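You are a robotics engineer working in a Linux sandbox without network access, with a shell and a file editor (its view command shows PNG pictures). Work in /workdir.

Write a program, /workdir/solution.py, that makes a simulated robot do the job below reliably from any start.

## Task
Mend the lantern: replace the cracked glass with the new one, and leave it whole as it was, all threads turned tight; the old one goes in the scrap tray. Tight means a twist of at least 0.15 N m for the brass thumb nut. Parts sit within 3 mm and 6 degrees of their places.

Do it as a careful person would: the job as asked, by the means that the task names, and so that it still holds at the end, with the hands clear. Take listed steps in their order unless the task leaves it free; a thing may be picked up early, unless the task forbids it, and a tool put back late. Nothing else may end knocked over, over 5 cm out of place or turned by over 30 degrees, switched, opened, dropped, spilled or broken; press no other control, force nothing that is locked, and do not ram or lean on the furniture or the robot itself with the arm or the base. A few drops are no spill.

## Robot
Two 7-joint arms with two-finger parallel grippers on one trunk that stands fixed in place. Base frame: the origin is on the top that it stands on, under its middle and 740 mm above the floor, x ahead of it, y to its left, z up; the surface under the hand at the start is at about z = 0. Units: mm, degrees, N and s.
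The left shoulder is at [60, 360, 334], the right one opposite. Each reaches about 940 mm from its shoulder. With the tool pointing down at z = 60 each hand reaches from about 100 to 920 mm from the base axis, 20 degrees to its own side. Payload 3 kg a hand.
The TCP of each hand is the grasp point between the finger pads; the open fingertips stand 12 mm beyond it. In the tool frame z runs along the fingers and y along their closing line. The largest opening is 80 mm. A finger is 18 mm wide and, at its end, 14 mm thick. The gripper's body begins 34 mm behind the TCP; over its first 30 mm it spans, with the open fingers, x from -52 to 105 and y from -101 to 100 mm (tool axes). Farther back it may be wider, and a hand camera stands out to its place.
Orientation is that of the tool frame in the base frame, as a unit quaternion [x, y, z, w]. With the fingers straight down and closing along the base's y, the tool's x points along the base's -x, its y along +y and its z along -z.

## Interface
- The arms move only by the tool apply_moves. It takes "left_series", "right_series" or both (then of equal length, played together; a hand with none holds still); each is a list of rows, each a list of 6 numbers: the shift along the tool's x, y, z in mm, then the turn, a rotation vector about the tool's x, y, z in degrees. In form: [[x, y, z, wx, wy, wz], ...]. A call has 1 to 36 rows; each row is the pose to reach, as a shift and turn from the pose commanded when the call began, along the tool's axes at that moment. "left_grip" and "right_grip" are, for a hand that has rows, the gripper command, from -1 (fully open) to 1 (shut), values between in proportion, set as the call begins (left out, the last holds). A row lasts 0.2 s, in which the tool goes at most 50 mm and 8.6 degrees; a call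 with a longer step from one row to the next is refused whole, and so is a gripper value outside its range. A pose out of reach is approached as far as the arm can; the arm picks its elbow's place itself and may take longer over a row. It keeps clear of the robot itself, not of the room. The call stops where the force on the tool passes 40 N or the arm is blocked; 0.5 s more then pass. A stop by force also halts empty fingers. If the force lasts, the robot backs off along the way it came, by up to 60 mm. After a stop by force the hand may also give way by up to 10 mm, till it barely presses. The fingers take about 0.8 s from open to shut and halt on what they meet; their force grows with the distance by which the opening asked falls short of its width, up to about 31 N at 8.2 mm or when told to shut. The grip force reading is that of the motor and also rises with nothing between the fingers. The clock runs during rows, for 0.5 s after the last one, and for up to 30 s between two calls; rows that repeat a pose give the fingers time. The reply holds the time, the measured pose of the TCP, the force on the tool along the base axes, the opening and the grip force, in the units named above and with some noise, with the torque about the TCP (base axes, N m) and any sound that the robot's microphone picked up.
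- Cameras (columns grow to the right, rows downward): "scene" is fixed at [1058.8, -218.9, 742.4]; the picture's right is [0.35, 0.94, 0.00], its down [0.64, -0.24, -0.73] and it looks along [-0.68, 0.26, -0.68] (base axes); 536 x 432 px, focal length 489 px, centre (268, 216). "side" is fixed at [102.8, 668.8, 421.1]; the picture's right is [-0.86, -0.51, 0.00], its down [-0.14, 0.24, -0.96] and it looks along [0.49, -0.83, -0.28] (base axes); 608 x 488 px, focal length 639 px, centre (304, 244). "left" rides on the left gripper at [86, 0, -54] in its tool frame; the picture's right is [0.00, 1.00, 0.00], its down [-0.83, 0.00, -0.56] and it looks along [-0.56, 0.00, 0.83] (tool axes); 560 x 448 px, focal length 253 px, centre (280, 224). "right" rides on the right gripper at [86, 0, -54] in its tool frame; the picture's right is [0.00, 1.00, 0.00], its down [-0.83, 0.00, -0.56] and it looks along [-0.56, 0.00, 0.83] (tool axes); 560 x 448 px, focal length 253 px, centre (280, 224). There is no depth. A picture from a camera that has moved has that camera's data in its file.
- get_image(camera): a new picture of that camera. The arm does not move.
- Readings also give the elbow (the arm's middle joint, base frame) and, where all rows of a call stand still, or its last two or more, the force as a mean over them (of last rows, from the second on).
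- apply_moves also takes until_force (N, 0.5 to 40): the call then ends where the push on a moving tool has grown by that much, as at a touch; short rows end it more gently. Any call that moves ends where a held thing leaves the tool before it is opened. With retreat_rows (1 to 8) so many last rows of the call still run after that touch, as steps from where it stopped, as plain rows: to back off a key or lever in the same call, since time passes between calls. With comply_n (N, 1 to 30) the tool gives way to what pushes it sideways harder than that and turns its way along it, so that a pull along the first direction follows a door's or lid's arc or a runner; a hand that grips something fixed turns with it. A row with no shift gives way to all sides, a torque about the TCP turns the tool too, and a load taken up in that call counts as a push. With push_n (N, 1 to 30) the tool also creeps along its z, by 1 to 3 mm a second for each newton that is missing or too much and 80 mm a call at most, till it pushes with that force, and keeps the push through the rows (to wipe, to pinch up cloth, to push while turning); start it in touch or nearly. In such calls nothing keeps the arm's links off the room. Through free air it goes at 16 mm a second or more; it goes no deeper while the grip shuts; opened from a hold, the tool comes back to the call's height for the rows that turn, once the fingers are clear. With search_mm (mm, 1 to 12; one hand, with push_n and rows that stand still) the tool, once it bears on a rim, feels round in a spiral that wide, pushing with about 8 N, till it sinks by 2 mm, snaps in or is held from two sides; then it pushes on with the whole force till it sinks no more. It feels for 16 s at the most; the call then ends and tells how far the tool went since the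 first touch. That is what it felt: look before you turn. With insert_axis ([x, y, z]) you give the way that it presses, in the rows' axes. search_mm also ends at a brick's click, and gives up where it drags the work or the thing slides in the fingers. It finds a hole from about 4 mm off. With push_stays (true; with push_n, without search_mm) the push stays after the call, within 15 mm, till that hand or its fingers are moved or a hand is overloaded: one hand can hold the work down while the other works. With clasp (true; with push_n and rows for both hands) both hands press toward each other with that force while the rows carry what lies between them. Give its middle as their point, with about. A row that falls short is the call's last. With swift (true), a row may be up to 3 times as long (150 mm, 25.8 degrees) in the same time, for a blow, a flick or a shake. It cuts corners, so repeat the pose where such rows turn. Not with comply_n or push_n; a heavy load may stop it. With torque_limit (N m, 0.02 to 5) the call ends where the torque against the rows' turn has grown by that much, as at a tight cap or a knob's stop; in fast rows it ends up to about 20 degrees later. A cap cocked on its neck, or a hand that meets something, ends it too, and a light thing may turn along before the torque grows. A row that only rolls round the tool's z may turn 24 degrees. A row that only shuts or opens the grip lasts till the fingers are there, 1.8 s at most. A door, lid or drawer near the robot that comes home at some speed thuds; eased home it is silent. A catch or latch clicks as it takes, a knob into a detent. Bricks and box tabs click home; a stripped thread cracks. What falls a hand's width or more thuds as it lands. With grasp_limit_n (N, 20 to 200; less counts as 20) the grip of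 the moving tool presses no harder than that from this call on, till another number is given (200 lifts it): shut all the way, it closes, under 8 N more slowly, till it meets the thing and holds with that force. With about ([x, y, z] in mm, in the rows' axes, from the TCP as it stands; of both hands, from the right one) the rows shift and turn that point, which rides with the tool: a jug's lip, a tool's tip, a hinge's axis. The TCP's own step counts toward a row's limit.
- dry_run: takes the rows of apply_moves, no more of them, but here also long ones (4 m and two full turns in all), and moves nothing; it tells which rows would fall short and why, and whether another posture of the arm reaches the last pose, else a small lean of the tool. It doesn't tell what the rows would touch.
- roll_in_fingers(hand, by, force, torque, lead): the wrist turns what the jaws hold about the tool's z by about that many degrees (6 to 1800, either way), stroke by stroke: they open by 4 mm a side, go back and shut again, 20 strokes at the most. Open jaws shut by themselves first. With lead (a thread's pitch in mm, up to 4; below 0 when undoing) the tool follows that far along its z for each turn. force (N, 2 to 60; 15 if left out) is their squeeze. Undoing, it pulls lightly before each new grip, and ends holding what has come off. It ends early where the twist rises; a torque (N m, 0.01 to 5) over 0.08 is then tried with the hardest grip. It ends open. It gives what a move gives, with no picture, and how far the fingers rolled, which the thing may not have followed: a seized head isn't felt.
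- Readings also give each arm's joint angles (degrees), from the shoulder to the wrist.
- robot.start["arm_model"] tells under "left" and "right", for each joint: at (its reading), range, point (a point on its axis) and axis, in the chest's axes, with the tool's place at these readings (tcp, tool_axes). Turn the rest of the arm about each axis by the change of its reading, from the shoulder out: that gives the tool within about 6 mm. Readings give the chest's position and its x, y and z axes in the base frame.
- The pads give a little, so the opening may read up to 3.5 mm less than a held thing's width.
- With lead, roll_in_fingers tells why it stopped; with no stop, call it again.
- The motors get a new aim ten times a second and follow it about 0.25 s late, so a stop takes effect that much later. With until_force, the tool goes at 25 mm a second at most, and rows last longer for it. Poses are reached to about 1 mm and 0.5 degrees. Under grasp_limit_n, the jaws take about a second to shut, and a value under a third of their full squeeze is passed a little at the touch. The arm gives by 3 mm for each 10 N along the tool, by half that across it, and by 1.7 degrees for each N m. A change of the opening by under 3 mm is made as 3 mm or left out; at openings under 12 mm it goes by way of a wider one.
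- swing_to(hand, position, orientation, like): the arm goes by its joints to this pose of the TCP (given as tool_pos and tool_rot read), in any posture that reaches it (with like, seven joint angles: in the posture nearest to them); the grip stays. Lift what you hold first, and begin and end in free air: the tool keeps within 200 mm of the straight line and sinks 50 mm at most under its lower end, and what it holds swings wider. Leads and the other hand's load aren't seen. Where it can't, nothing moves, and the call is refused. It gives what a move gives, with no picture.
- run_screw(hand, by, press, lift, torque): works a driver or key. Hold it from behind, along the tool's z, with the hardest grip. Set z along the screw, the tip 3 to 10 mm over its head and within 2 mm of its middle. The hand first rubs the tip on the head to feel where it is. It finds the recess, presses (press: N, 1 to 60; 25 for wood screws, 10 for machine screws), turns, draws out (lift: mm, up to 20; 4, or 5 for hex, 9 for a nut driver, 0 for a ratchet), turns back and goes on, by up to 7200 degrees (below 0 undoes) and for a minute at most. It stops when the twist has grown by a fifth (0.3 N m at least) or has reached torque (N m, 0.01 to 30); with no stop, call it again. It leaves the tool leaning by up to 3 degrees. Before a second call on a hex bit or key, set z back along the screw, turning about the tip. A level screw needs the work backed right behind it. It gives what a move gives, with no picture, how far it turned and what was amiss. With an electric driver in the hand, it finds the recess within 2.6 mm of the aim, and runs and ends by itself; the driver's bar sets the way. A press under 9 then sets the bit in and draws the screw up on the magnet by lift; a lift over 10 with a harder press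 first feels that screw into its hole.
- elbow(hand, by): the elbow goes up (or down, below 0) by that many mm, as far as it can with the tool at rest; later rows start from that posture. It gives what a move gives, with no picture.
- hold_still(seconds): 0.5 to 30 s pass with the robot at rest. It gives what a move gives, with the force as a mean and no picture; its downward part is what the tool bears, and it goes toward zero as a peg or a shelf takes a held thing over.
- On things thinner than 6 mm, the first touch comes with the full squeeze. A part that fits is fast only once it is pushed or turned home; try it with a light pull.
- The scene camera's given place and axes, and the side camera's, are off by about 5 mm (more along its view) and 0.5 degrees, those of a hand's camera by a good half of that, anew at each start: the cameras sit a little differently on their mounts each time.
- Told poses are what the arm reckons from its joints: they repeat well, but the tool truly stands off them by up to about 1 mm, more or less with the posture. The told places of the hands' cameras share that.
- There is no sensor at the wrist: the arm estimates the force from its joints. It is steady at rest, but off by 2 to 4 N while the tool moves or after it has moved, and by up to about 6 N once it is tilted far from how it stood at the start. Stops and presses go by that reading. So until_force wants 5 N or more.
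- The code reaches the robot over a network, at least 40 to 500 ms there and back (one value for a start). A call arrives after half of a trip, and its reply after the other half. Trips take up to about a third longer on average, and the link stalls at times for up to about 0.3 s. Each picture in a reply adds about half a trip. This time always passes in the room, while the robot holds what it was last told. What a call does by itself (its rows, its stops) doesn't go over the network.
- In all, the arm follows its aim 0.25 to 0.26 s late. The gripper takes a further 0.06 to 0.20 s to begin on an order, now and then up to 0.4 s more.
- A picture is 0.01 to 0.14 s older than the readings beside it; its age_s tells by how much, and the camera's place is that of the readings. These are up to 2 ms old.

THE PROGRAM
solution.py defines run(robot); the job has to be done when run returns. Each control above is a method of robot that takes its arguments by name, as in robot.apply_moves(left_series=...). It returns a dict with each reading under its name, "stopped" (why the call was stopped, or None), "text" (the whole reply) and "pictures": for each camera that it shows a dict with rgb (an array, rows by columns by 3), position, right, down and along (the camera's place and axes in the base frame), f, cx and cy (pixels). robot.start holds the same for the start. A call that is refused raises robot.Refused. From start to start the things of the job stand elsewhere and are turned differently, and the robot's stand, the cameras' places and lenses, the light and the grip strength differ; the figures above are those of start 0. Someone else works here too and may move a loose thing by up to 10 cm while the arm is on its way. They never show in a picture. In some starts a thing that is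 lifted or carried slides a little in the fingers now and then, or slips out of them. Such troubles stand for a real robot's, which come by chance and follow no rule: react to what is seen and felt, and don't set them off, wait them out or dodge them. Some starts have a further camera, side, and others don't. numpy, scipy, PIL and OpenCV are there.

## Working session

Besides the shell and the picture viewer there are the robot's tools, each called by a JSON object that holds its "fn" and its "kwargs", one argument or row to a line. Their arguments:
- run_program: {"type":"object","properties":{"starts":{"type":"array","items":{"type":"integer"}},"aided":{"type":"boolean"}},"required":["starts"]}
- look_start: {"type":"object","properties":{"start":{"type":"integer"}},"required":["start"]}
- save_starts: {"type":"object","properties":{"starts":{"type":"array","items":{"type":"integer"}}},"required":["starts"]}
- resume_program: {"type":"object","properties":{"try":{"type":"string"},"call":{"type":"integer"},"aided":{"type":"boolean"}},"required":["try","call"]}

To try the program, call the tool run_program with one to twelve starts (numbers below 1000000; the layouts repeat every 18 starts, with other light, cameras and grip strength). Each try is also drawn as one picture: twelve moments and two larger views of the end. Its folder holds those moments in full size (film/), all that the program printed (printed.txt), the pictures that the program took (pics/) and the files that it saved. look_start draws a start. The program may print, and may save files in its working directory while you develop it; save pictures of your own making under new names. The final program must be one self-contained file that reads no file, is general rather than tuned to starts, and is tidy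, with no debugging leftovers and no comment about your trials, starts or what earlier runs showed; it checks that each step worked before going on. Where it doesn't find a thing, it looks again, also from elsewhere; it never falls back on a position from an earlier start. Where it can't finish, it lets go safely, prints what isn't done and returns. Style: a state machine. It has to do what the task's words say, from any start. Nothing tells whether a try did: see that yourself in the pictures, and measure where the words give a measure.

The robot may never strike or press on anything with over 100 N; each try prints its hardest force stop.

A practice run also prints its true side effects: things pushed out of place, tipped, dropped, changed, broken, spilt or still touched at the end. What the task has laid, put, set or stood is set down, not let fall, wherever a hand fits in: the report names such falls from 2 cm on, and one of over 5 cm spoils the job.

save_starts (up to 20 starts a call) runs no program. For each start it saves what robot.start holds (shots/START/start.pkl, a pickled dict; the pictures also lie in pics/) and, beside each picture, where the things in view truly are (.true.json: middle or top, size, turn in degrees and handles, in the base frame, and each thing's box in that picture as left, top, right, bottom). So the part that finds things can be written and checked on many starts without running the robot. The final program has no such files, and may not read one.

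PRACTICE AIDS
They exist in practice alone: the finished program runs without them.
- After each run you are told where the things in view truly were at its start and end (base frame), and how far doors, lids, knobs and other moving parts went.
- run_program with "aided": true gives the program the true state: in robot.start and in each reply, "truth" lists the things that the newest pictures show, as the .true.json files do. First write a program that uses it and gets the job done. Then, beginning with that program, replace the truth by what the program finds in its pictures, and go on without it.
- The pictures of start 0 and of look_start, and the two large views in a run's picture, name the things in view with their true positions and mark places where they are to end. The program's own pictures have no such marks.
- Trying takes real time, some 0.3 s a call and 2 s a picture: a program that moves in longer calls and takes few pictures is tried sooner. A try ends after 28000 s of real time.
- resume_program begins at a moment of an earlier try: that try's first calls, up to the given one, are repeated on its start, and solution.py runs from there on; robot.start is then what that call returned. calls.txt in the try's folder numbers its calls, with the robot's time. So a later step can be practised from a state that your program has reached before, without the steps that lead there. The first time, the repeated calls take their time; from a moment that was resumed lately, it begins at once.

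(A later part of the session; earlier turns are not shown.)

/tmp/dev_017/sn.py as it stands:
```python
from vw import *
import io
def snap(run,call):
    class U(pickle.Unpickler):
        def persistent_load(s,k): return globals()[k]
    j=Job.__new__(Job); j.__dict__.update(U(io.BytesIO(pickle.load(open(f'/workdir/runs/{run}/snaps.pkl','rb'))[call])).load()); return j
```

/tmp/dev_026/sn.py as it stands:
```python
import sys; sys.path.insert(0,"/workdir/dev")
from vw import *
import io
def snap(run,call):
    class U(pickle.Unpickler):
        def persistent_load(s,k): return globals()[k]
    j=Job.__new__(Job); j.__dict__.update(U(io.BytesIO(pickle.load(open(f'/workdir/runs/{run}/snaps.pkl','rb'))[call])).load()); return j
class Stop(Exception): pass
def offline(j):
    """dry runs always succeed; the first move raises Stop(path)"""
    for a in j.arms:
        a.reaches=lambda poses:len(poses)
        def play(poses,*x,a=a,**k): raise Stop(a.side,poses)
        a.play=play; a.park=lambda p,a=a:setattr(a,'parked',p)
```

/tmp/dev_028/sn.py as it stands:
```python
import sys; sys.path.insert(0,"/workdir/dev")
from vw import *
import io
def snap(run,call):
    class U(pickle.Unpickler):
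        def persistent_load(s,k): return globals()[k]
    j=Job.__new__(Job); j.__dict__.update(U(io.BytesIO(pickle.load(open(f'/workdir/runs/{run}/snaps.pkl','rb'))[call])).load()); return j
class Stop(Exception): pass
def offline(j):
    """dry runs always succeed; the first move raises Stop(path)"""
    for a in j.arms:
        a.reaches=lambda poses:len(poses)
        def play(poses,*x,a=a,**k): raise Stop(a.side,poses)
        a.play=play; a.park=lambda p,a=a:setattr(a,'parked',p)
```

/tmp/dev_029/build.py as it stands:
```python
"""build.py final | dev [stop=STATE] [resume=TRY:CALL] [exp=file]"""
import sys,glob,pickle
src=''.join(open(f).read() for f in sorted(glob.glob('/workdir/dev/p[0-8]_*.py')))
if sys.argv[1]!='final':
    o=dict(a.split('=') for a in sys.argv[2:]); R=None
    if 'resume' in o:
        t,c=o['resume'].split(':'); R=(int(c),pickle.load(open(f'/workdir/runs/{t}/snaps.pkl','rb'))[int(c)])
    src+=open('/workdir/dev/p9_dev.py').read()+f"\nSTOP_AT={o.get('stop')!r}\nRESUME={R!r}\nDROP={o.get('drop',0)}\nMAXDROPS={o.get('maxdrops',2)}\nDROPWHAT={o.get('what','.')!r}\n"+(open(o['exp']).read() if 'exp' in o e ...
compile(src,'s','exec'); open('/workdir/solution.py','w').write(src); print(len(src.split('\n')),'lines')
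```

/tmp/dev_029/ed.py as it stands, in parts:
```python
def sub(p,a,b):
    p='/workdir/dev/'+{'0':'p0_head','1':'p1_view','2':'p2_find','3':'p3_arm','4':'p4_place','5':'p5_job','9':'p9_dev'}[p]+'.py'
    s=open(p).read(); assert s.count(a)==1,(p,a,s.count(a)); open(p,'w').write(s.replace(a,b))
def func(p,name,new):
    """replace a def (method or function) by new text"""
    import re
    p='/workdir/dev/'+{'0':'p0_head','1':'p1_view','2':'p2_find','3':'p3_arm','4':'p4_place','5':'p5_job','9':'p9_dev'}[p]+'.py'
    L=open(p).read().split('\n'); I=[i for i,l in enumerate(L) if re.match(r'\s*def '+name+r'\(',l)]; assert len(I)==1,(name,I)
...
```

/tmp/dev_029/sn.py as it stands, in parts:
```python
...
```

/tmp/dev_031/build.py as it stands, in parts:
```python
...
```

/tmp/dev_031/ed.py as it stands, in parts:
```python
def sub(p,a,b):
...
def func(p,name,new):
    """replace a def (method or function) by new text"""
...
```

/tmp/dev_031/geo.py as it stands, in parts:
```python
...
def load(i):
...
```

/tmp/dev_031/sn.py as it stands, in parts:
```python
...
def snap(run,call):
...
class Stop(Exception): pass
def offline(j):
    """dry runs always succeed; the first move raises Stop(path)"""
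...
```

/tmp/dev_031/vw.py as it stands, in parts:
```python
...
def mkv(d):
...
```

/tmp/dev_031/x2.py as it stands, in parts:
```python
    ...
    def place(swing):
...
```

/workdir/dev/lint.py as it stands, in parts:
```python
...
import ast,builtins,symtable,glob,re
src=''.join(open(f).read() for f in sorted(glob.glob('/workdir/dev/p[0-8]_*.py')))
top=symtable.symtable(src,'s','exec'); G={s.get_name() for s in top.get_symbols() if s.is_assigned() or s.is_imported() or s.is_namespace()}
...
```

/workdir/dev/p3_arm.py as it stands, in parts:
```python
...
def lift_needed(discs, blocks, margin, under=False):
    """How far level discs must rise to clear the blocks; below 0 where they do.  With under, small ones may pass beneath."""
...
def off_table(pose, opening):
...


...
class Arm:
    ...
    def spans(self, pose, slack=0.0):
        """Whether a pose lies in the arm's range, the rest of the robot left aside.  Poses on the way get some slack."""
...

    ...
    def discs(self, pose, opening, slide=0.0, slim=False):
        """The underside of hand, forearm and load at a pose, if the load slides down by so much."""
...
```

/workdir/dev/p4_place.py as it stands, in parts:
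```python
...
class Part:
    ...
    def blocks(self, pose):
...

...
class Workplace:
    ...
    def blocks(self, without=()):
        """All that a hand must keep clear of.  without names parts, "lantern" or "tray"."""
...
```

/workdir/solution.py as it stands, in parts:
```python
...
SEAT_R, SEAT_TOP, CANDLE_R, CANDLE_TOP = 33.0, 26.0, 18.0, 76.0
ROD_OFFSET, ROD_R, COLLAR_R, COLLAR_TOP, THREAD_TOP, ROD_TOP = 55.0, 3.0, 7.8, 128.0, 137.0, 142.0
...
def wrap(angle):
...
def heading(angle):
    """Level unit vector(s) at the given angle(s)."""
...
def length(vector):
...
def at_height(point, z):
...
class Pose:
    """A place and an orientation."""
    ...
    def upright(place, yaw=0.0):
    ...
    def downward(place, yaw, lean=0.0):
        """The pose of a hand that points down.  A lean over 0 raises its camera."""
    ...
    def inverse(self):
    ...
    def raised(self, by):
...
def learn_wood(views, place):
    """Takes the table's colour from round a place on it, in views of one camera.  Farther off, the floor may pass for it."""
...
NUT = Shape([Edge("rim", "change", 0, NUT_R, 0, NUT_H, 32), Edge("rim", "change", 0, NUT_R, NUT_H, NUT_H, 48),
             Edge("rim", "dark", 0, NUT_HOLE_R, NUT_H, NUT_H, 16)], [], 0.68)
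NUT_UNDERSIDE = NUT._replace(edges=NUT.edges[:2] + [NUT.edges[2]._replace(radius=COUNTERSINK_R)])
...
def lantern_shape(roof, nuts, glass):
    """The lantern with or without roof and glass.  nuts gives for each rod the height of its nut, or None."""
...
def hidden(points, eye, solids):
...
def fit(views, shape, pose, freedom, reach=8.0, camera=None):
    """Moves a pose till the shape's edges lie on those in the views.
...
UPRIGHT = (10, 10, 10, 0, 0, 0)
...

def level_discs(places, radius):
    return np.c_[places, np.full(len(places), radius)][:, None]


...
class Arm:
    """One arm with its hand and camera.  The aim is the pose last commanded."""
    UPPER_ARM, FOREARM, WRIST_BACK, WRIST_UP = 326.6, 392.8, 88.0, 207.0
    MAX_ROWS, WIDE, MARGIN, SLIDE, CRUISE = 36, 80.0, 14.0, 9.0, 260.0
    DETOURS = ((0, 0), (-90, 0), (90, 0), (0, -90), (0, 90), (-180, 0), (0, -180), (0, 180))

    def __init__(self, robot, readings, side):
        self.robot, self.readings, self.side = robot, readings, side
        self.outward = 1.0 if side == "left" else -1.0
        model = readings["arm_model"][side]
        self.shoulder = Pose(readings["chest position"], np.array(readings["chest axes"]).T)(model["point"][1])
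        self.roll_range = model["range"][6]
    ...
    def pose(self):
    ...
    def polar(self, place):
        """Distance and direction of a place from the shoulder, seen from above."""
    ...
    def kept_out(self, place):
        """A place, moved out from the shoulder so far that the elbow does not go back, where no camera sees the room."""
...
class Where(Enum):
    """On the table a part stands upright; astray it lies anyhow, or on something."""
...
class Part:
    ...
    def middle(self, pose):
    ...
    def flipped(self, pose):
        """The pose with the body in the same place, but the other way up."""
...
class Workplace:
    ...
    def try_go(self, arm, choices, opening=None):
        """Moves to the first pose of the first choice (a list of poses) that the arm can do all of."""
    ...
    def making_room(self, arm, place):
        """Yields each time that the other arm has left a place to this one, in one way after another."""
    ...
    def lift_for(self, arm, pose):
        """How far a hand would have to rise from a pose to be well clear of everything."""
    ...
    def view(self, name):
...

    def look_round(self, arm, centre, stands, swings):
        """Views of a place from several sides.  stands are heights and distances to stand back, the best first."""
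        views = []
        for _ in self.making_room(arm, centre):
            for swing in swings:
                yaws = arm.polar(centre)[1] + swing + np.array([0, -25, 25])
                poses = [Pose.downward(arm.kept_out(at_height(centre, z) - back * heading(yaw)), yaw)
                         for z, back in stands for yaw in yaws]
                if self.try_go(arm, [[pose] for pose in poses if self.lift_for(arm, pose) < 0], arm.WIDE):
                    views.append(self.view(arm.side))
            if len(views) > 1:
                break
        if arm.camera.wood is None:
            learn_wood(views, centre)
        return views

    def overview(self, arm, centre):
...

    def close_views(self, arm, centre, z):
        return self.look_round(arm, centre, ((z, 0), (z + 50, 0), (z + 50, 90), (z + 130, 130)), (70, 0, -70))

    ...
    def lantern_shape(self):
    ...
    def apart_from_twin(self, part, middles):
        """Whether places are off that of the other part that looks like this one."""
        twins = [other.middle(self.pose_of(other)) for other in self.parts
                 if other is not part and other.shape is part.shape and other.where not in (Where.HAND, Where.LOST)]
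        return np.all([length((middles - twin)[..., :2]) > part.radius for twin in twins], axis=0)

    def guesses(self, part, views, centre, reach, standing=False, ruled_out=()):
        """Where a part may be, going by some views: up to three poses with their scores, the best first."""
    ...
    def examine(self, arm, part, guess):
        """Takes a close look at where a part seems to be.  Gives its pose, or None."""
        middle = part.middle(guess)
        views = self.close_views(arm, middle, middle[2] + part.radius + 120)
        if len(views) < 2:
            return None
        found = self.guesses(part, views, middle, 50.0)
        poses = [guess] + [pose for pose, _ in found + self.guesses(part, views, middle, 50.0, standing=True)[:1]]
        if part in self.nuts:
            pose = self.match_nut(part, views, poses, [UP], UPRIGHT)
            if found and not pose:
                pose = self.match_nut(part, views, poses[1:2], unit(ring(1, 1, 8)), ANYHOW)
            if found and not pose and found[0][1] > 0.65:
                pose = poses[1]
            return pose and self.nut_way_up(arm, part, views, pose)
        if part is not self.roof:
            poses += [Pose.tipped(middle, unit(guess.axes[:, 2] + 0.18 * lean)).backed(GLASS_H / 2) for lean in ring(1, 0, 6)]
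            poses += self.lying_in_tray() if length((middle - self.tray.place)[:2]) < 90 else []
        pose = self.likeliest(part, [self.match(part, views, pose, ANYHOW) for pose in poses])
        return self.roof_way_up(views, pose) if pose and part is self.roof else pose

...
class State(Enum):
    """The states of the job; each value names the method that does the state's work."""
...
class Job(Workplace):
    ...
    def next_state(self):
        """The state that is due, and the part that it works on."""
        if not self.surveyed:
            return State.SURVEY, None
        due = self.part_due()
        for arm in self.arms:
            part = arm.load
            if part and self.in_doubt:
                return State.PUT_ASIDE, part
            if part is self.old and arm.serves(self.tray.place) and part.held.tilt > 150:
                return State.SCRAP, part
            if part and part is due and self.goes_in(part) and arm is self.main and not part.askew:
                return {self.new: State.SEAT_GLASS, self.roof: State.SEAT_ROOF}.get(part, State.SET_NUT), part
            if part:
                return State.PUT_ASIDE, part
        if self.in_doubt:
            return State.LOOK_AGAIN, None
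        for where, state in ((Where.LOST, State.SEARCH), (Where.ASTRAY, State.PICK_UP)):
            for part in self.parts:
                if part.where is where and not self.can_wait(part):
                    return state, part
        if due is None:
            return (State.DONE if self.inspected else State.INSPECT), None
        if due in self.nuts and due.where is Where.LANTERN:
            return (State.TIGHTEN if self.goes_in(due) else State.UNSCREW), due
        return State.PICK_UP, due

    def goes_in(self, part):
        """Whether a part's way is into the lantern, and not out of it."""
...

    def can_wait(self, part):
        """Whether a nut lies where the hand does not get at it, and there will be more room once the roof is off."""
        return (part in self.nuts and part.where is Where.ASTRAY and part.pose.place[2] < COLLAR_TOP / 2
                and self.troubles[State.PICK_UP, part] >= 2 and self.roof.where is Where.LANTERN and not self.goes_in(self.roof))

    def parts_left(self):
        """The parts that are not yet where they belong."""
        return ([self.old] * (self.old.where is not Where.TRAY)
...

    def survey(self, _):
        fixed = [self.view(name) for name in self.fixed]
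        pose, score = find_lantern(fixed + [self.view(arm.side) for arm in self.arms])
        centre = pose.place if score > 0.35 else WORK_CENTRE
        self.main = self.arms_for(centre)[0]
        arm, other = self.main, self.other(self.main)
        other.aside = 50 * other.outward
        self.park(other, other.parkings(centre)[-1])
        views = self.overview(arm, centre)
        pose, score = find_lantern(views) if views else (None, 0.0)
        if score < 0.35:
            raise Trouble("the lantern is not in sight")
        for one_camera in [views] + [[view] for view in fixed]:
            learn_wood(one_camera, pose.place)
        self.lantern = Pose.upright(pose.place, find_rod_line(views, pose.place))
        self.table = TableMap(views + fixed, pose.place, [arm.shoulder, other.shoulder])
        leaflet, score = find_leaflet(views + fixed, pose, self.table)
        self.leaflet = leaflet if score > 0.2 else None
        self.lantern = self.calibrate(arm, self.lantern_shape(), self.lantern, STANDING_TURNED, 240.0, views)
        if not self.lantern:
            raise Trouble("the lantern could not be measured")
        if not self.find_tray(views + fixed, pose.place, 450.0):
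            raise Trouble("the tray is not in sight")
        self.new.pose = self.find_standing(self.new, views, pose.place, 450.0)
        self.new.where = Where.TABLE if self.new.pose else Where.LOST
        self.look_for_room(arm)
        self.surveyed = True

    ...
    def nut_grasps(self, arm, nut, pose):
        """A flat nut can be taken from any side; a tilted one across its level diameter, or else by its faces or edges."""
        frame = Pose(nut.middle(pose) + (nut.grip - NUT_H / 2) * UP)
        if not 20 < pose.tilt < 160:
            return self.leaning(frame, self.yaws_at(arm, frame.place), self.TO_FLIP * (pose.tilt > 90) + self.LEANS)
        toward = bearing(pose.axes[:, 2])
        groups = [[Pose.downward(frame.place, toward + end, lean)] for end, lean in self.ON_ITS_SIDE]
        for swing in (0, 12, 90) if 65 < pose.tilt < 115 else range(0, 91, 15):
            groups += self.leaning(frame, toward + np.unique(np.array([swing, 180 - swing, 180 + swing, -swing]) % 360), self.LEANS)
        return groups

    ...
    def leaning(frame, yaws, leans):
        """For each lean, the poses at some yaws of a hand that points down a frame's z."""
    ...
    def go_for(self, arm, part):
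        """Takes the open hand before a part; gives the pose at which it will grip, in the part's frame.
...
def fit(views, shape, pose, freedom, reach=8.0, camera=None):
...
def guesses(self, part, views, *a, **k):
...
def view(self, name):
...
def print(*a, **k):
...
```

View /workdir/v/a.png

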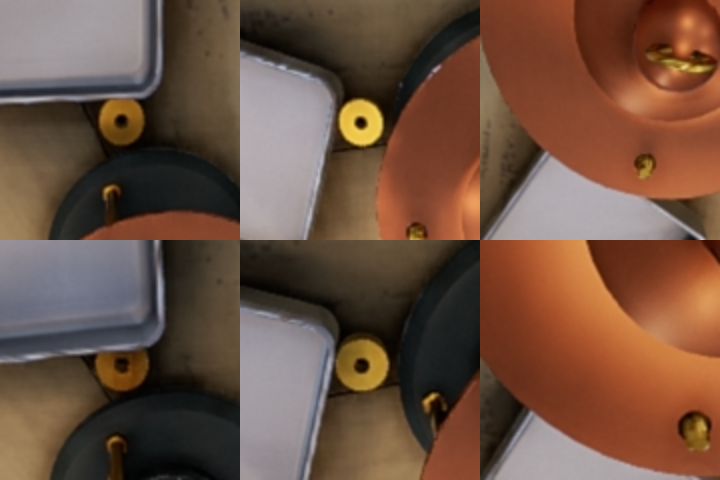

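```bash
cd /workdir; cat > /tmp/e.py <<'E'
import sys; sys.path.insert(0,'/workdir/dev')
from ed import *
func('4','look_round','''
    def look_round(self, arm, centre, stands, swings, screens=()):
        """Views of a place from up to three sides.  stands are heights and distances to stand back, the best first.

        screens are solids of the lantern that must not hide the place.
        """
        def usable(pose):
            hiding = screens and hidden(self.lantern.inverse()([centre]), self.lantern.inverse()(pose(arm.EYE)), screens)[0]
            return self.lift_for(arm, pose) < 0 and not hiding
        views = []
        for _ in self.making_room(arm, centre):
            for swing in swings:
                yaws = arm.polar(centre)[1] + swing + np.array([0, -25, 25])
                poses = [Pose.downward(arm.kept_out(at_height(centre, z) - back * heading(yaw)), yaw)
                         for z, back in stands for yaw in yaws]
                if len(views) < 3 and self.try_go(arm, [[pose] for pose in filter(usable, poses)], arm.WIDE):
                    views.append(self.view(arm.side))
            if len(views) > 1:
                break
        if arm.camera.wood is None:
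            learn_wood(views, centre)
        return views
''')
func('4','close_views','''
    def close_views(self, arm, centre, z, screens=()):
        swings = (70, 0, -70) + (130, -130) * bool(screens)
        return self.look_round(arm, centre, ((z, 0), (z + 50, 0), (z + 50, 90), (z + 130, 130)), swings, screens)
''')
sub('4','''        views = self.close_views(arm, middle, middle[2] + part.radius + 120)
''','''        beside = part in self.nuts and middle[2] < COLLAR_TOP and SEAT_R < length((middle - self.lantern.place)[:2]) < 200
        views = self.close_views(arm, middle, middle[2] + part.radius + 120, self.lantern_shape().solids if beside else ())
''')
sub('4','''length((middles - twin)[..., :2]) > part.radius for''','''length((middles - twin)[..., :2]) > 1.7 * part.radius for''')
sub('3','''    UPPER_ARM, FOREARM, WRIST_BACK, WRIST_UP = 326.6, 392.8, 88.0, 207.0
''','''    UPPER_ARM, FOREARM, WRIST_BACK, WRIST_UP, EYE = 326.6, 392.8, 88.0, 207.0, (86.0, 0.0, -54.0)
''')
func('5','can_wait','''
    def can_wait(self, part):
        """Whether a nut lies where the hand has not got at it, and taking the roof or the new glass may yet make room."""
        patience = 2 if self.roof.where is Where.LANTERN else 4
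        return (part in self.nuts and part.where is Where.ASTRAY and part.pose.place[2] < COLLAR_TOP / 2
                and self.troubles[State.PICK_UP, part] >= patience and not self.goes_in(self.roof))
''')
sub('5','''            groups += self.leaning(frame, toward + np.unique(np.array([swing, 180 - swing, 180 + swing, -swing]) % 360), self.LEANS)
''','''            yaws = toward + np.unique(np.array([swing, 180 - swing, 180 + swing, -swing]) % 360)
            groups += self.leaning(frame, yaws, self.LEANS)
''')
sub('3','''    def level_discs''','''    def level_discs''') if 0 else 0
E
python3 /tmp/e.py; python3 dev/lint.py; python3 dev/build.py final; sed -n 740p solution.py
cat > /tmp/t.py <<'E'
import sys; sys.path.insert(0,"/workdir/dev")
from sn import *
V=[mkv(d) for d in pickle.load(open('/tmp/k5.pkl','rb'))]
j=snap('032_start5',462); j.setbacks=0; j.readings={'right_grip_width':80,'left_grip_width':80}
nut=[n for n in j.nuts if n.where is Where.LOST][0]
for vs in (V[:2],V[3:5],V[6:8],V[3:6]):
    m=np.array([436,-111,10.]); F=j.guesses(nut,vs,m,50.); P=[p for p,_ in F+j.guesses(nut,vs,m,50.,standing=True)[:1]]
    R=[fit(vs,f,Pose.upright(nut.middle(p)).raised(-6),UPRIGHT) for p in P for f in (NUT,NUT_UNDERSIDE)]
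    b=max(R,key=lambda r:r.support); print([(nut.middle(p),round(s,2)) for p,s in F],b.pose.place,b.support,b.good)
for a in j.arms: a.readings=j.readings; a.raise_elbow=lambda:0
offline(j)
def go(arm,ch,op): print(arm.side,op,[f"y{wrap(c[1].yaw):.0f} t{180-c[1].tilt:.0f} z{c[1].place[2]:.0f}" for c in ch]); raise Stop()
j.go=go
for run,call,at in (('032_start5',462,(436,-111)),('032_start0',425,(483,-82)),('032_start4',360,(274,29))):
  j=snap(run,call); j.setbacks=0; j.readings={'right_grip_width':80,'left_grip_width':80}; j.go=go
  for a in j.arms: a.readings=j.readings; a.raise_elbow=lambda:0
  nut=[n for n in j.nuts if n.where in (Where.LOST,Where.ASTRAY)][0]
  nut.pose=nut.flipped(Pose.upright(at_height(at,0))); nut.where=Where.ASTRAY
  for k in range(3):
    if k==1: j.roof.where=Where.LOST
    if k==2: j.old.where=Where.TRAY; j.old.pose=Pose.upright(j.tray.place); j.new.where=Where.LANTERN
    print(run,k,end=' ')
    try: j.go_for(j.arms[0],nut)
    except Stop: pass
E
python3 /tmp/t.py
```

```text
unknown attrs ['support']
unused attrs []
long lines [740]
2128 lines
                + [(-36, -10, -41, 16), (-36, 10, -41, 16), (48, 0, -34, 22), (74, 0, -34, 22), (88, 0, -46, 22), (80, 0, -70, 26)]
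[(array([ 437. , -112.5,   14.7]), 0.91), (array([ 431.2, -111.3,   29.6]), 0.77), (array([ 434.7, -112.1,   41.9]), 0.67)] [ 436.3 -111.6    1.3] 0.925 True
[(array([ 435.7, -110.5,   13. ]), 0.91), (array([ 432.2, -114.3,   28.4]), 0.68), (array([ 426.6, -115.3,   41.2]), 0.6)] [ 436.4 -111.3    0.4] 0.79375 True
[(array([ 436. , -110.7,   14.4]), 0.96), (array([ 432.8, -111. ,   27.3]), 0.75), (array([ 429.1, -113.3,   39.3]), 0.55)] [ 436.4 -111.    -0.1] 0.8375 True
[(array([ 435.7, -110.5,   13. ]), 0.61), (array([ 429.9, -113.7,   31.5]), 0.4), (array([ 424.8, -118. ,   47.8]), 0.34)] [ 436.4 -111.3    0.4] 0.5375 False
032_start5 0 right 34.5 []
032_start5 1 right 34.5 []
032_start5 2 right 34.5 []
032_start0 0 right 34.5 []
032_start0 1 right 44.0 ['y-159 t12 z20', 'y-63 t20 z17', 'y-75 t20 z20', 'y-159 t12 z16', 'y-63 t12 z16']
032_start0 2 right 44.0 ['y-159 t12 z20', 'y-63 t20 z17', 'y-75 t20 z20', 'y-159 t12 z16', 'y-63 t12 z16']
032_start4 0 right 34.5 []
032_start4 1 right 34.5 []
032_start4 2 right 44.0 ['y-107 t24 z18', 'y-119 t24 z18', 'y-119 t12 z16', 'y-107 t12 z16', 'y-131 t12 z20', 'y-107 t22 z17', 'y-119 t22 z17', 'y-131 t22 z20', 'y109 t20 z17']
```

```bash
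cd /workdir; cat > /tmp/t.py <<'E'
import sys; sys.path.insert(0,"/workdir/dev")
from sn import *
j=snap('032_start5',462); j.setbacks=0; j.readings={'right_grip_width':80,'left_grip_width':80}
for a in j.arms: a.readings=j.readings
nut=[n for n in j.nuts if n.where is Where.LOST][0]; j.roof.where=Where.LOST;  j.old.where=Where.LOST; B=j.blocks([nut])
print(j.lantern.place,j.tray.place,j.tray.yaw,j.tray.inverse()((436.4,-111,0)))
place=np.array([436.4,-111,15.]); R=[]
for arm in j.arms[:1]:
 for yaw in range(0,360,12):
  for lean,off in j.LEANS:
   for up in (0,5):
    p=(Pose.downward(place,yaw,lean)*Pose((off,0,0))).raised(up); d=arm.discs(p,34.5,slim=True)
    if not (arm.spans(p) and off_table(p,34.5)): continue
    bad=[(i,int(np.argmax([lift_needed(x[None],[b],2.0,True) for x in d]))) for i,b in enumerate(B) if lift_needed(d,[b],2.0,True)>=0]
    R.append((len(bad),yaw,lean,off,up,bad))
for r in sorted(R)[:14]: print(r)
print([(i,tuple(b.pose.place[:2].round()),b.radius,round(b.back)) for i,b in enumerate(B)][6:17])
E
python3 /tmp/t.py | sed 's/np.float64//g'
```

```text
[389.4 -35.2   0. ] [ 509. -182.    0.] -245.0 [95.  35.8  0. ]
(2, 108, -22, 4.5, 5, [(8, 2), (9, 25)])
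(2, 108, 12, -4.5, 5, [(15, 30), (16, 9)])
(2, 120, -22, 4.5, 5, [(8, 2), (9, 5)])
(2, 120, 12, -4.5, 5, [(15, 30), (16, 9)])
(2, 132, -22, 4.5, 5, [(8, 4), (9, 4)])
(2, 144, -22, 4.5, 5, [(8, 4), (9, 4)])
(3, 12, 38, -4.5, 5, [(8, 0), (10, 3), (16, 5)])
(3, 72, -22, 4.5, 5, [(8, 1), (9, 24), (10, 4)])
(3, 84, -22, 4.5, 5, [(8, 1), (9, 25), (10, 4)])
(3, 96, -22, 0, 5, [(8, 1), (9, 25), (10, 4)])
(3, 96, -22, 4.5, 5, [(8, 1), (9, 25), (10, 3)])
(3, 96, -12, 4.5, 5, [(8, 1), (9, 25), (16, 22)])
(3, 96, 0, 4.5, 0, [(8, 0), (15, 30), (16, 22)])
(3, 96, 0, 4.5, 5, [(8, 0), (15, 30), (16, 22)])
[(6, ((541.0), (-250.0)), 5.0, 35), (7, ((568.0), (-155.0)), 5.0, 35), (8, ((477.0), (-114.0)), 5.0, 35), (9, ((450.0), (-209.0)), 5.0, 35), (10, ((389.0), (-35.0)), 70.8, 18), (11, ((389.0), (-35.0)), 33.0, 26), (12, ((389.0), (-35.0)), 18.0, 76), (13, ((349.0), (2.0)), 7.8, 128), (14, ((349.0), (2.0)), 3.0, 142), (15, ((430.0), (-73.0)), 7.8, 128), (16, ((430.0), (-73.0)), 3.0, 142)]
```

```bash
cd /workdir; cat > /tmp/e.py <<'E'
import sys; sys.path.insert(0,'/workdir/dev')
from ed import *
sub('3','''                + [(-36, -10, -41, 16), (-36, 10, -41, 16), (48, 0, -34, 22), (74, 0, -34, 22), (88, 0, -46, 22), (80, 0, -70, 26)]
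''','''                + [(-36, -10, -41, 16), (-36, 10, -41, 16)]
                + [(48, 0, -34, 22), (74, 0, -34, 22), (88, 0, -46, 22), (80, 0, -70, 26)]
''')
sub('5','''    def survey(self, _):
        fixed''','''    def survey(self, _):
        """Finds the lantern, the tray, the new glass and the free table; each new try looks from elsewhere."""
        fixed''')
sub('5','''        views = self.overview(arm, centre)
        pose, score''','''        views = self.overview(arm, centre + 30 * self.setbacks * heading(130.0 * self.setbacks))
        pose, score''')
E
python3 /tmp/e.py; python3 dev/lint.py; python3 dev/build.py final; cp solution.py /tmp/final_033.py; grep -n "open(\|truth\|pickle" solution.py
```

```text
unknown attrs ['support']
unused attrs []
long lines []
2130 lines
```

{"fn": "run_program", "kwargs": {
  "starts": [234,235,236,237,238,239,240,241,242,243,244,245]
}}

```text
start 234: the program ran to its end; ended at 1190 s after 911 calls; force stops 0; side effects: none; picture: runs/033_start234/film.png
truly, at the start (base frame, mm): glass middle [233.0, 79.0, 55.0], turned 7.0 degrees; lantern roof middle [389.0, -35.0, 161.0], turned 135.0 degrees; brass thumb nut middle [428.0, -74.0, 137.0], turned 135.0 degrees; brass thumb nut middle [350.0, 3.0, 137.0], turned 135.0 degrees; cracked glass middle [389.0, -35.0, 73.0], turned 135.0 degrees; lantern scrap top [620.0, -150.0, 4.0], turned 154.0 degrees; leaflet middle [225.0, -255.0, 133.0], turned 126.0 degrees; scrap tray middle [620.0, -150.0, 18.0], turned 154.0 degrees; lantern foot middle [389.0, -35.0, 71.0], turned 135.0 degrees
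truly, at the end (base frame, mm): glass middle [383.0, -38.0, 73.0], turned 71.0 degrees; lantern roof middle [384.0, -37.0, 161.0], turned 134.0 degrees; brass thumb nut middle [422.0, -78.0, 137.0], turned -171.0 degrees; brass thumb nut middle [345.0, 1.0, 137.0], turned 124.0 degrees; cracked glass middle [620.0, -153.0, 59.0], turned 94.0 degrees; lantern scrap top [620.0, -150.0, 4.0], turned 154.0 degrees; leaflet middle [225.0, -255.0, 133.0], turned 126.0 degrees
The lantern is mended, and the cracked glass is in the tray.

start 235: the program ran to its end; ended at 1230 s after 950 calls; force stops 0; side effects: none; picture: runs/033_start235/film.png
truly, at the start (base frame, mm): glass middle [400.0, 156.0, 55.0], turned -89.0 degrees; lantern roof middle [460.0, -35.0, 161.0], turned 135.0 degrees; brass thumb nut middle [499.0, -74.0, 137.0], turned 135.0 degrees; brass thumb nut middle [421.0, 4.0, 137.0], turned 135.0 degrees; cracked glass middle [460.0, -35.0, 73.0], turned 135.0 degrees; lantern scrap top [539.0, -205.0, 4.0], turned 38.0 degrees; scrap tray middle [539.0, -205.0, 18.0], turned 38.0 degrees; leaflet middle [218.0, -174.0, 133.0], turned 136.0 degrees; lantern foot middle [460.0, -35.0, 71.0], turned 135.0 degrees
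truly, at the end (base frame, mm): glass middle [459.0, -30.0, 73.0], turned 18.0 degrees; lantern roof middle [460.0, -31.0, 161.0], turned 131.0 degrees; brass thumb nut middle [495.0, -72.0, 137.0], turned -29.0 degrees; brass thumb nut middle [423.0, 11.0, 137.0], turned -22.0 degrees; cracked glass middle [540.0, -205.0, 59.0], turned 20.0 degrees; lantern scrap top [539.0, -205.0, 4.0], turned 38.0 degrees; scrap tray middle [539.0, -205.0, 18.0], turned 38.0 degrees
The lantern is mended, and the cracked glass is in the tray.

start 236: the program ran to its end; ended at 1237 s after 865 calls; force stops 0; side effects: none; picture: runs/033_start236/film.png
truly, at the start (base frame, mm): glass middle [354.0, 132.0, 55.0], turned 0.0 degrees; lantern roof middle [460.0, -35.0, 161.0], turned 135.0 degrees; brass thumb nut middle [498.0, -74.0, 137.0], turned 135.0 degrees; brass thumb nut middle [421.0, 3.0, 137.0], turned 135.0 degrees; cracked glass middle [460.0, -35.0, 73.0], turned 135.0 degrees; lantern scrap top [639.0, -162.0, 4.0], turned 156.0 degrees; lantern foot middle [460.0, -35.0, 71.0], turned 135.0 degrees; scrap tray middle [639.0, -162.0, 18.0], turned 156.0 degrees; leaflet middle [250.0, -149.0, 133.0], turned 143.0 degrees
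truly, at the end (base frame, mm): glass middle [461.0, -32.0, 73.0], turned 116.0 degrees; lantern roof middle [463.0, -33.0, 161.0], turned 141.0 degrees; brass thumb nut middle [504.0, -68.0, 137.0], turned -33.0 degrees; brass thumb nut middle [419.0, 2.0, 137.0], turned -67.0 degrees; cracked glass middle [632.0, -159.0, 59.0], turned 21.0 degrees; lantern scrap top [639.0, -162.0, 4.0], turned 156.0 degrees
The lantern is mended, and the cracked glass is in the tray.

start 237: the program ran to its end; ended at 1491 s after 879 calls; force stops 0; side effects: none; picture: runs/033_start237/film.png
truly, at the start (base frame, mm): glass middle [507.0, 138.0, 55.0], turned 4.0 degrees; lantern roof middle [495.0, -71.0, 161.0], turned 135.0 degrees; brass thumb nut middle [534.0, -110.0, 137.0], turned 135.0 degrees; brass thumb nut middle [456.0, -32.0, 137.0], turned 135.0 degrees; cracked glass middle [495.0, -71.0, 73.0], turned 135.0 degrees; lantern scrap top [712.0, -218.0, 4.0], turned 155.0 degrees; leaflet middle [279.0, -258.0, 133.0], turned 135.0 degrees; lantern foot middle [495.0, -71.0, 71.0], turned 135.0 degrees; scrap tray middle [712.0, -218.0, 18.0], turned 155.0 degrees
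truly, at the end (base frame, mm): glass middle [496.0, -72.0, 73.0], turned 112.0 degrees; lantern roof middle [497.0, -72.0, 161.0], turned 134.0 degrees; brass thumb nut middle [534.0, -112.0, 137.0], turned -67.0 degrees; brass thumb nut middle [458.0, -33.0, 137.0], turned 43.0 degrees; cracked glass middle [707.0, -219.0, 59.0], turned 15.0 degrees; lantern scrap top [712.0, -218.0, 4.0], turned 155.0 degrees; lantern foot middle [496.0, -72.0, 71.0], turned 134.0 degrees
SET_NUT: the nut does not go into its place
The lantern is mended, and the cracked glass is in the tray.

start 238: the program ran to its end; ended at 1161 s after 841 calls; force stops 0; side effects: none; picture: runs/033_start238/film.png
truly, at the start (base frame, mm): glass middle [306.0, 69.0, 55.0], turned 52.0 degrees; lantern roof middle [495.0, -71.0, 161.0], turned 135.0 degrees; brass thumb nut middle [534.0, -110.0, 137.0], turned 135.0 degrees; brass thumb nut middle [456.0, -32.0, 137.0], turned 135.0 degrees; cracked glass middle [495.0, -71.0, 73.0], turned 135.0 degrees; lantern scrap top [680.0, -188.0, 4.0], turned 132.0 degrees; leaflet middle [330.0, -237.0, 133.0], turned 128.0 degrees; lantern foot middle [495.0, -71.0, 71.0], turned 135.0 degrees; scrap tray middle [680.0, -188.0, 18.0], turned 132.0 degrees
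truly, at the end (base frame, mm): glass middle [495.0, -73.0, 73.0], turned 137.0 degrees; lantern roof middle [496.0, -73.0, 161.0], turned 135.0 degrees; brass thumb nut middle [534.0, -112.0, 137.0], turned -70.0 degrees; brass thumb nut middle [457.0, -34.0, 137.0], turned 50.0 degrees; cracked glass middle [675.0, -189.0, 59.0], turned 17.0 degrees; lantern scrap top [680.0, -188.0, 4.0], turned 132.0 degrees; leaflet middle [330.0, -237.0, 133.0], turned 128.0 degrees
PICK_UP: the nut left the fingers
The lantern is mended, and the cracked glass is in the tray.

start 239: the program ran to its end; ended at 1226 s after 907 calls; force stops 0; side effects: none; picture: runs/033_start239/film.png
truly, at the start (base frame, mm): glass middle [314.0, 68.0, 55.0], turned 97.0 degrees; lantern roof middle [389.0, -35.0, 161.0], turned 135.0 degrees; brass thumb nut middle [428.0, -74.0, 137.0], turned 135.0 degrees; brass thumb nut middle [350.0, 3.0, 137.0], turned 135.0 degrees; cracked glass middle [389.0, -35.0, 73.0], turned 135.0 degrees; lantern scrap top [508.0, -179.0, 4.0], turned 110.0 degrees; scrap tray middle [508.0, -179.0, 18.0], turned 110.0 degrees
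truly, at the end (base frame, mm): glass middle [392.0, -35.0, 73.0], turned 173.0 degrees; lantern roof middle [393.0, -35.0, 161.0], turned 138.0 degrees; brass thumb nut middle [432.0, -72.0, 137.0], turned -70.0 degrees; brass thumb nut middle [351.0, 2.0, 137.0], turned 95.0 degrees; cracked glass middle [518.0, -191.0, 59.0], turned 24.0 degrees; lantern scrap top [508.0, -179.0, 4.0], turned 110.0 degrees; scrap tray middle [508.0, -179.0, 18.0], turned 110.0 degrees; lantern foot middle [391.0, -35.0, 71.0], turned 138.0 degrees
The lantern is mended, and the cracked glass is in the tray.

start 240: the program ran to its end; ended at 1186 s after 846 calls; force stops 0; side effects: none; picture: runs/033_start240/film.png
truly, at the start (base frame, mm): glass middle [328.0, 70.0, 55.0], turned 119.0 degrees; lantern roof middle [460.0, -35.0, 161.0], turned 135.0 degrees; brass thumb nut middle [499.0, -74.0, 137.0], turned 135.0 degrees; brass thumb nut middle [421.0, 4.0, 137.0], turned 135.0 degrees; cracked glass middle [460.0, -35.0, 73.0], turned 135.0 degrees; lantern scrap top [641.0, -92.0, 4.0], turned 140.0 degrees; leaflet middle [344.0, -286.0, 133.0], turned 150.0 degrees; lantern foot middle [460.0, -35.0, 71.0], turned 135.0 degrees; scrap tray middle [641.0, -92.0, 18.0], turned 140.0 degrees
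truly, at the end (base frame, mm): glass middle [459.0, -31.0, 73.0], turned 179.0 degrees; lantern roof middle [459.0, -32.0, 161.0], turned 132.0 degrees; brass thumb nut middle [496.0, -73.0, 137.0], turned -114.0 degrees; brass thumb nut middle [422.0, 9.0, 137.0], turned 117.0 degrees; cracked glass middle [644.0, -97.0, 59.0], turned 26.0 degrees; lantern scrap top [641.0, -92.0, 4.0], turned 140.0 degrees; leaflet middle [344.0, -286.0, 133.0], turned 150.0 degrees
The lantern is mended, and the cracked glass is in the tray.

start 241: the program ran to its end; ended at 1432 s after 1643 calls; force stops 0; side effects: none; picture: runs/033_start241/film.png
truly, at the start (base frame, mm): glass middle [23.0, 198.0, 55.0], turned -44.0 degrees; lantern roof middle [247.0, 318.0, 161.0], turned -135.0 degrees; brass thumb nut middle [286.0, 357.0, 137.0], turned -135.0 degrees; brass thumb nut middle [209.0, 279.0, 137.0], turned -135.0 degrees; cracked glass middle [247.0, 318.0, 73.0], turned -135.0 degrees; lantern scrap top [337.0, 510.0, 4.0], turned -150.0 degrees; leaflet middle [470.0, 137.0, 133.0], turned -149.0 degrees; scrap tray middle [337.0, 510.0, 18.0], turned -150.0 degrees; lantern foot middle [247.0, 318.0, 71.0], turned -135.0 degrees
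truly, at the end (base frame, mm): glass middle [253.0, 313.0, 73.0], turned -56.0 degrees; lantern roof middle [253.0, 313.0, 161.0], turned -137.0 degrees; brass thumb nut middle [293.0, 350.0, 137.0], turned 153.0 degrees; brass thumb nut middle [212.0, 275.0, 137.0], turned -133.0 degrees; cracked glass middle [345.0, 517.0, 59.0], turned -73.0 degrees; lantern scrap top [337.0, 510.0, 4.0], turned -150.0 degrees; leaflet middle [470.0, 137.0, 133.0], turned -149.0 degrees; scrap tray middle [337.0, 510.0, 18.0], turned -150.0 degrees; lantern foot middle [253.0, 313.0, 71.0], turned -137.0 degrees
PUT_ASIDE: the nut left the fingers
PICK_UP: the roof left the fingers
SET_NUT: the nut left the fingers
The lantern is mended, and the cracked glass is in the tray.

start 242: the program ran to its end; ended at 1204 s after 824 calls; force stops 0; side effects: none; picture: runs/033_start242/film.png
truly, at the start (base frame, mm): glass middle [344.0, 71.0, 55.0], turned 122.0 degrees; lantern roof middle [460.0, -35.0, 161.0], turned 135.0 degrees; brass thumb nut middle [499.0, -74.0, 137.0], turned 135.0 degrees; brass thumb nut middle [421.0, 4.0, 137.0], turned 135.0 degrees; cracked glass middle [460.0, -35.0, 73.0], turned 135.0 degrees; lantern scrap top [659.0, -127.0, 4.0], turned 142.0 degrees; scrap tray middle [659.0, -127.0, 18.0], turned 142.0 degrees; lantern foot middle [460.0, -35.0, 71.0], turned 135.0 degrees; leaflet middle [279.0, -276.0, 133.0], turned 135.0 degrees
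truly, at the end (base frame, mm): glass middle [456.0, -45.0, 73.0], turned -168.0 degrees; lantern roof middle [455.0, -44.0, 161.0], turned 141.0 degrees; brass thumb nut middle [498.0, -79.0, 137.0], turned -137.0 degrees; brass thumb nut middle [412.0, -9.0, 137.0], turned -52.0 degrees; cracked glass middle [658.0, -119.0, 59.0], turned 23.0 degrees; lantern scrap top [659.0, -127.0, 4.0], turned 142.0 degrees
The lantern is mended, and the cracked glass is in the tray.

start 243: the program ran to its end; ended at 1476 s after 879 calls; force stops 0; side effects: none; picture: runs/033_start243/film.png
truly, at the start (base frame, mm): glass middle [373.0, 139.0, 55.0], turned 82.0 degrees; lantern roof middle [460.0, -106.0, 161.0], turned 135.0 degrees; brass thumb nut middle [499.0, -145.0, 137.0], turned 135.0 degrees; brass thumb nut middle [421.0, -67.0, 137.0], turned 135.0 degrees; cracked glass middle [460.0, -106.0, 73.0], turned 135.0 degrees; lantern scrap top [659.0, -253.0, 4.0], turned 120.0 degrees; lantern foot middle [460.0, -106.0, 71.0], turned 135.0 degrees; scrap tray middle [659.0, -253.0, 18.0], turned 120.0 degrees
truly, at the end (base frame, mm): glass middle [452.0, -118.0, 73.0], turned 179.0 degrees; lantern roof middle [452.0, -118.0, 161.0], turned 131.0 degrees; brass thumb nut middle [488.0, -159.0, 137.0], turned -32.0 degrees; brass thumb nut middle [415.0, -77.0, 137.0], turned -116.0 degrees; cracked glass middle [659.0, -260.0, 59.0], turned 12.0 degrees; lantern scrap top [659.0, -253.0, 4.0], turned 120.0 degrees
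The lantern is mended, and the cracked glass is in the tray.

start 244: the program ran to its end; ended at 1349 s after 858 calls; force stops 0; side effects: none; picture: runs/033_start244/film.png
truly, at the start (base frame, mm): glass middle [456.0, 156.0, 55.0], turned -150.0 degrees; lantern roof middle [460.0, -35.0, 161.0], turned 135.0 degrees; brass thumb nut middle [499.0, -74.0, 137.0], turned 135.0 degrees; brass thumb nut middle [421.0, 4.0, 137.0], turned 135.0 degrees; cracked glass middle [460.0, -35.0, 73.0], turned 135.0 degrees; lantern scrap top [617.0, -183.0, 4.0], turned 104.0 degrees; scrap tray middle [617.0, -183.0, 18.0], turned 104.0 degrees; lantern foot middle [460.0, -35.0, 71.0], turned 135.0 degrees; leaflet middle [250.0, -205.0, 133.0], turned 148.0 degrees
truly, at the end (base frame, mm): glass middle [451.0, -45.0, 73.0], turned -54.0 degrees; lantern roof middle [452.0, -47.0, 161.0], turned 127.0 degrees; brass thumb nut middle [484.0, -90.0, 137.0], turned 142.0 degrees; brass thumb nut middle [418.0, -2.0, 137.0], turned 43.0 degrees; cracked glass middle [620.0, -192.0, 59.0], turned 18.0 degrees; lantern scrap top [617.0, -183.0, 4.0], turned 104.0 degrees; lantern foot middle [451.0, -46.0, 71.0], turned 126.0 degrees
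The lantern is mended, and the cracked glass is in the tray.

start 245: the program ran to its end; ended at 1391 s after 1029 calls; force stops 0; side effects: none; picture: runs/033_start245/film.png
truly, at the start (base frame, mm): glass middle [106.0, 143.0, 55.0], turned 78.0 degrees; lantern roof middle [389.0, 35.0, 161.0], turned 135.0 degrees; brass thumb nut middle [428.0, -4.0, 137.0], turned 135.0 degrees; brass thumb nut middle [350.0, 74.0, 137.0], turned 135.0 degrees; cracked glass middle [389.0, 35.0, 73.0], turned 135.0 degrees; lantern scrap top [526.0, -98.0, 4.0], turned 106.0 degrees; scrap tray middle [526.0, -98.0, 18.0], turned 106.0 degrees; leaflet middle [261.0, -190.0, 133.0], turned 131.0 degrees; lantern foot middle [389.0, 35.0, 71.0], turned 135.0 degrees
truly, at the end (base frame, mm): glass middle [382.0, 34.0, 73.0], turned 172.0 degrees; lantern roof middle [382.0, 34.0, 161.0], turned 134.0 degrees; brass thumb nut middle [419.0, -6.0, 137.0], turned 154.0 degrees; brass thumb nut middle [344.0, 73.0, 137.0], turned -144.0 degrees; cracked glass middle [521.0, -101.0, 59.0], turned 30.0 degrees; lantern scrap top [526.0, -98.0, 4.0], turned 106.0 degrees; leaflet middle [261.0, -190.0, 133.0], turned 131.0 degrees; scrap tray middle [526.0, -98.0, 18.0], turned 106.0 degrees; lantern foot middle [382.0, 34.0, 71.0], turned 134.0 degrees
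The lantern is mended, and the cracked glass is in the tray.
```

View /workdir/runs/033_start244/film.png

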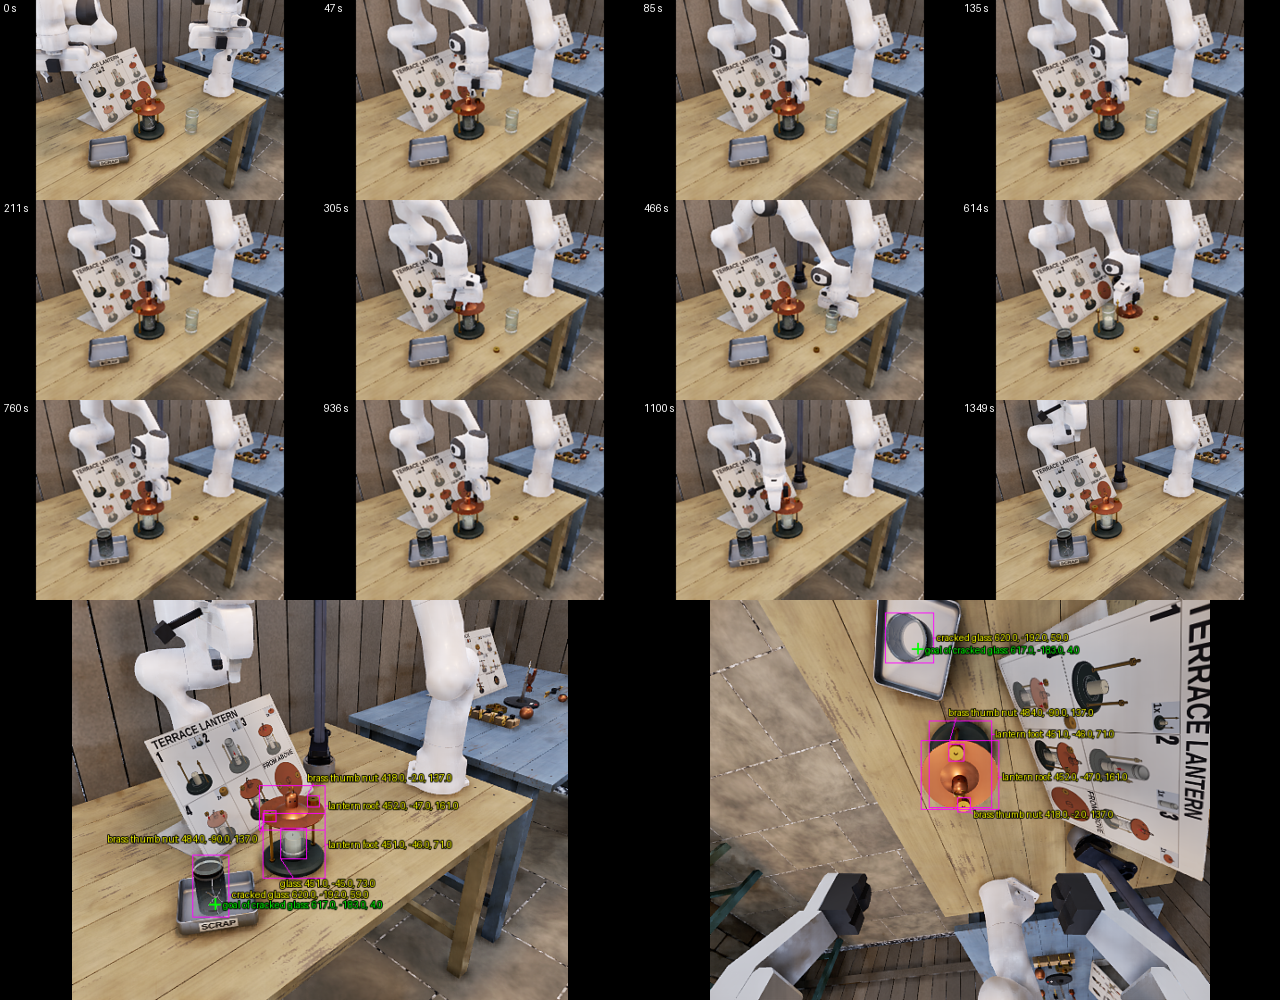

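```bash
cd /workdir; ls runs/033_start244 runs/033_start244/film; tail -22 runs/033_start244/calls.txt | cut -c1-220
```

```text
runs/033_start244:
calls.txt
film
film.png
pics
printed.txt
solution.py

runs/033_start244/film:
00_0s.png
01_47s.png
02_85s.png
03_135s.png
04_211s.png
05_305s.png
06_466s.png
07_614s.png
08_760s.png
09_936s.png
10_1100s.png
11_1349s.png
837 1316.0 s apply_moves
838 1316.3 s get_image
839 1317.7 s apply_moves
840 1319.0 s apply_moves
841 1320.2 s apply_moves
842 1321.8 s apply_moves
843 1324.7 s apply_moves
844 1326.4 s apply_moves
845 1327.8 s apply_moves
846 1328.1 s get_image
847 1329.9 s apply_moves
848 1331.1 s apply_moves
849 1332.7 s apply_moves
850 1333.0 s dry_run
851 1337.8 s apply_moves
852 1338.1 s get_image
853 1338.6 s dry_run
854 1342.0 s apply_moves
855 1342.3 s get_image
856 1342.9 s dry_run
857 1348.3 s apply_moves
858 1348.6 s get_image
```

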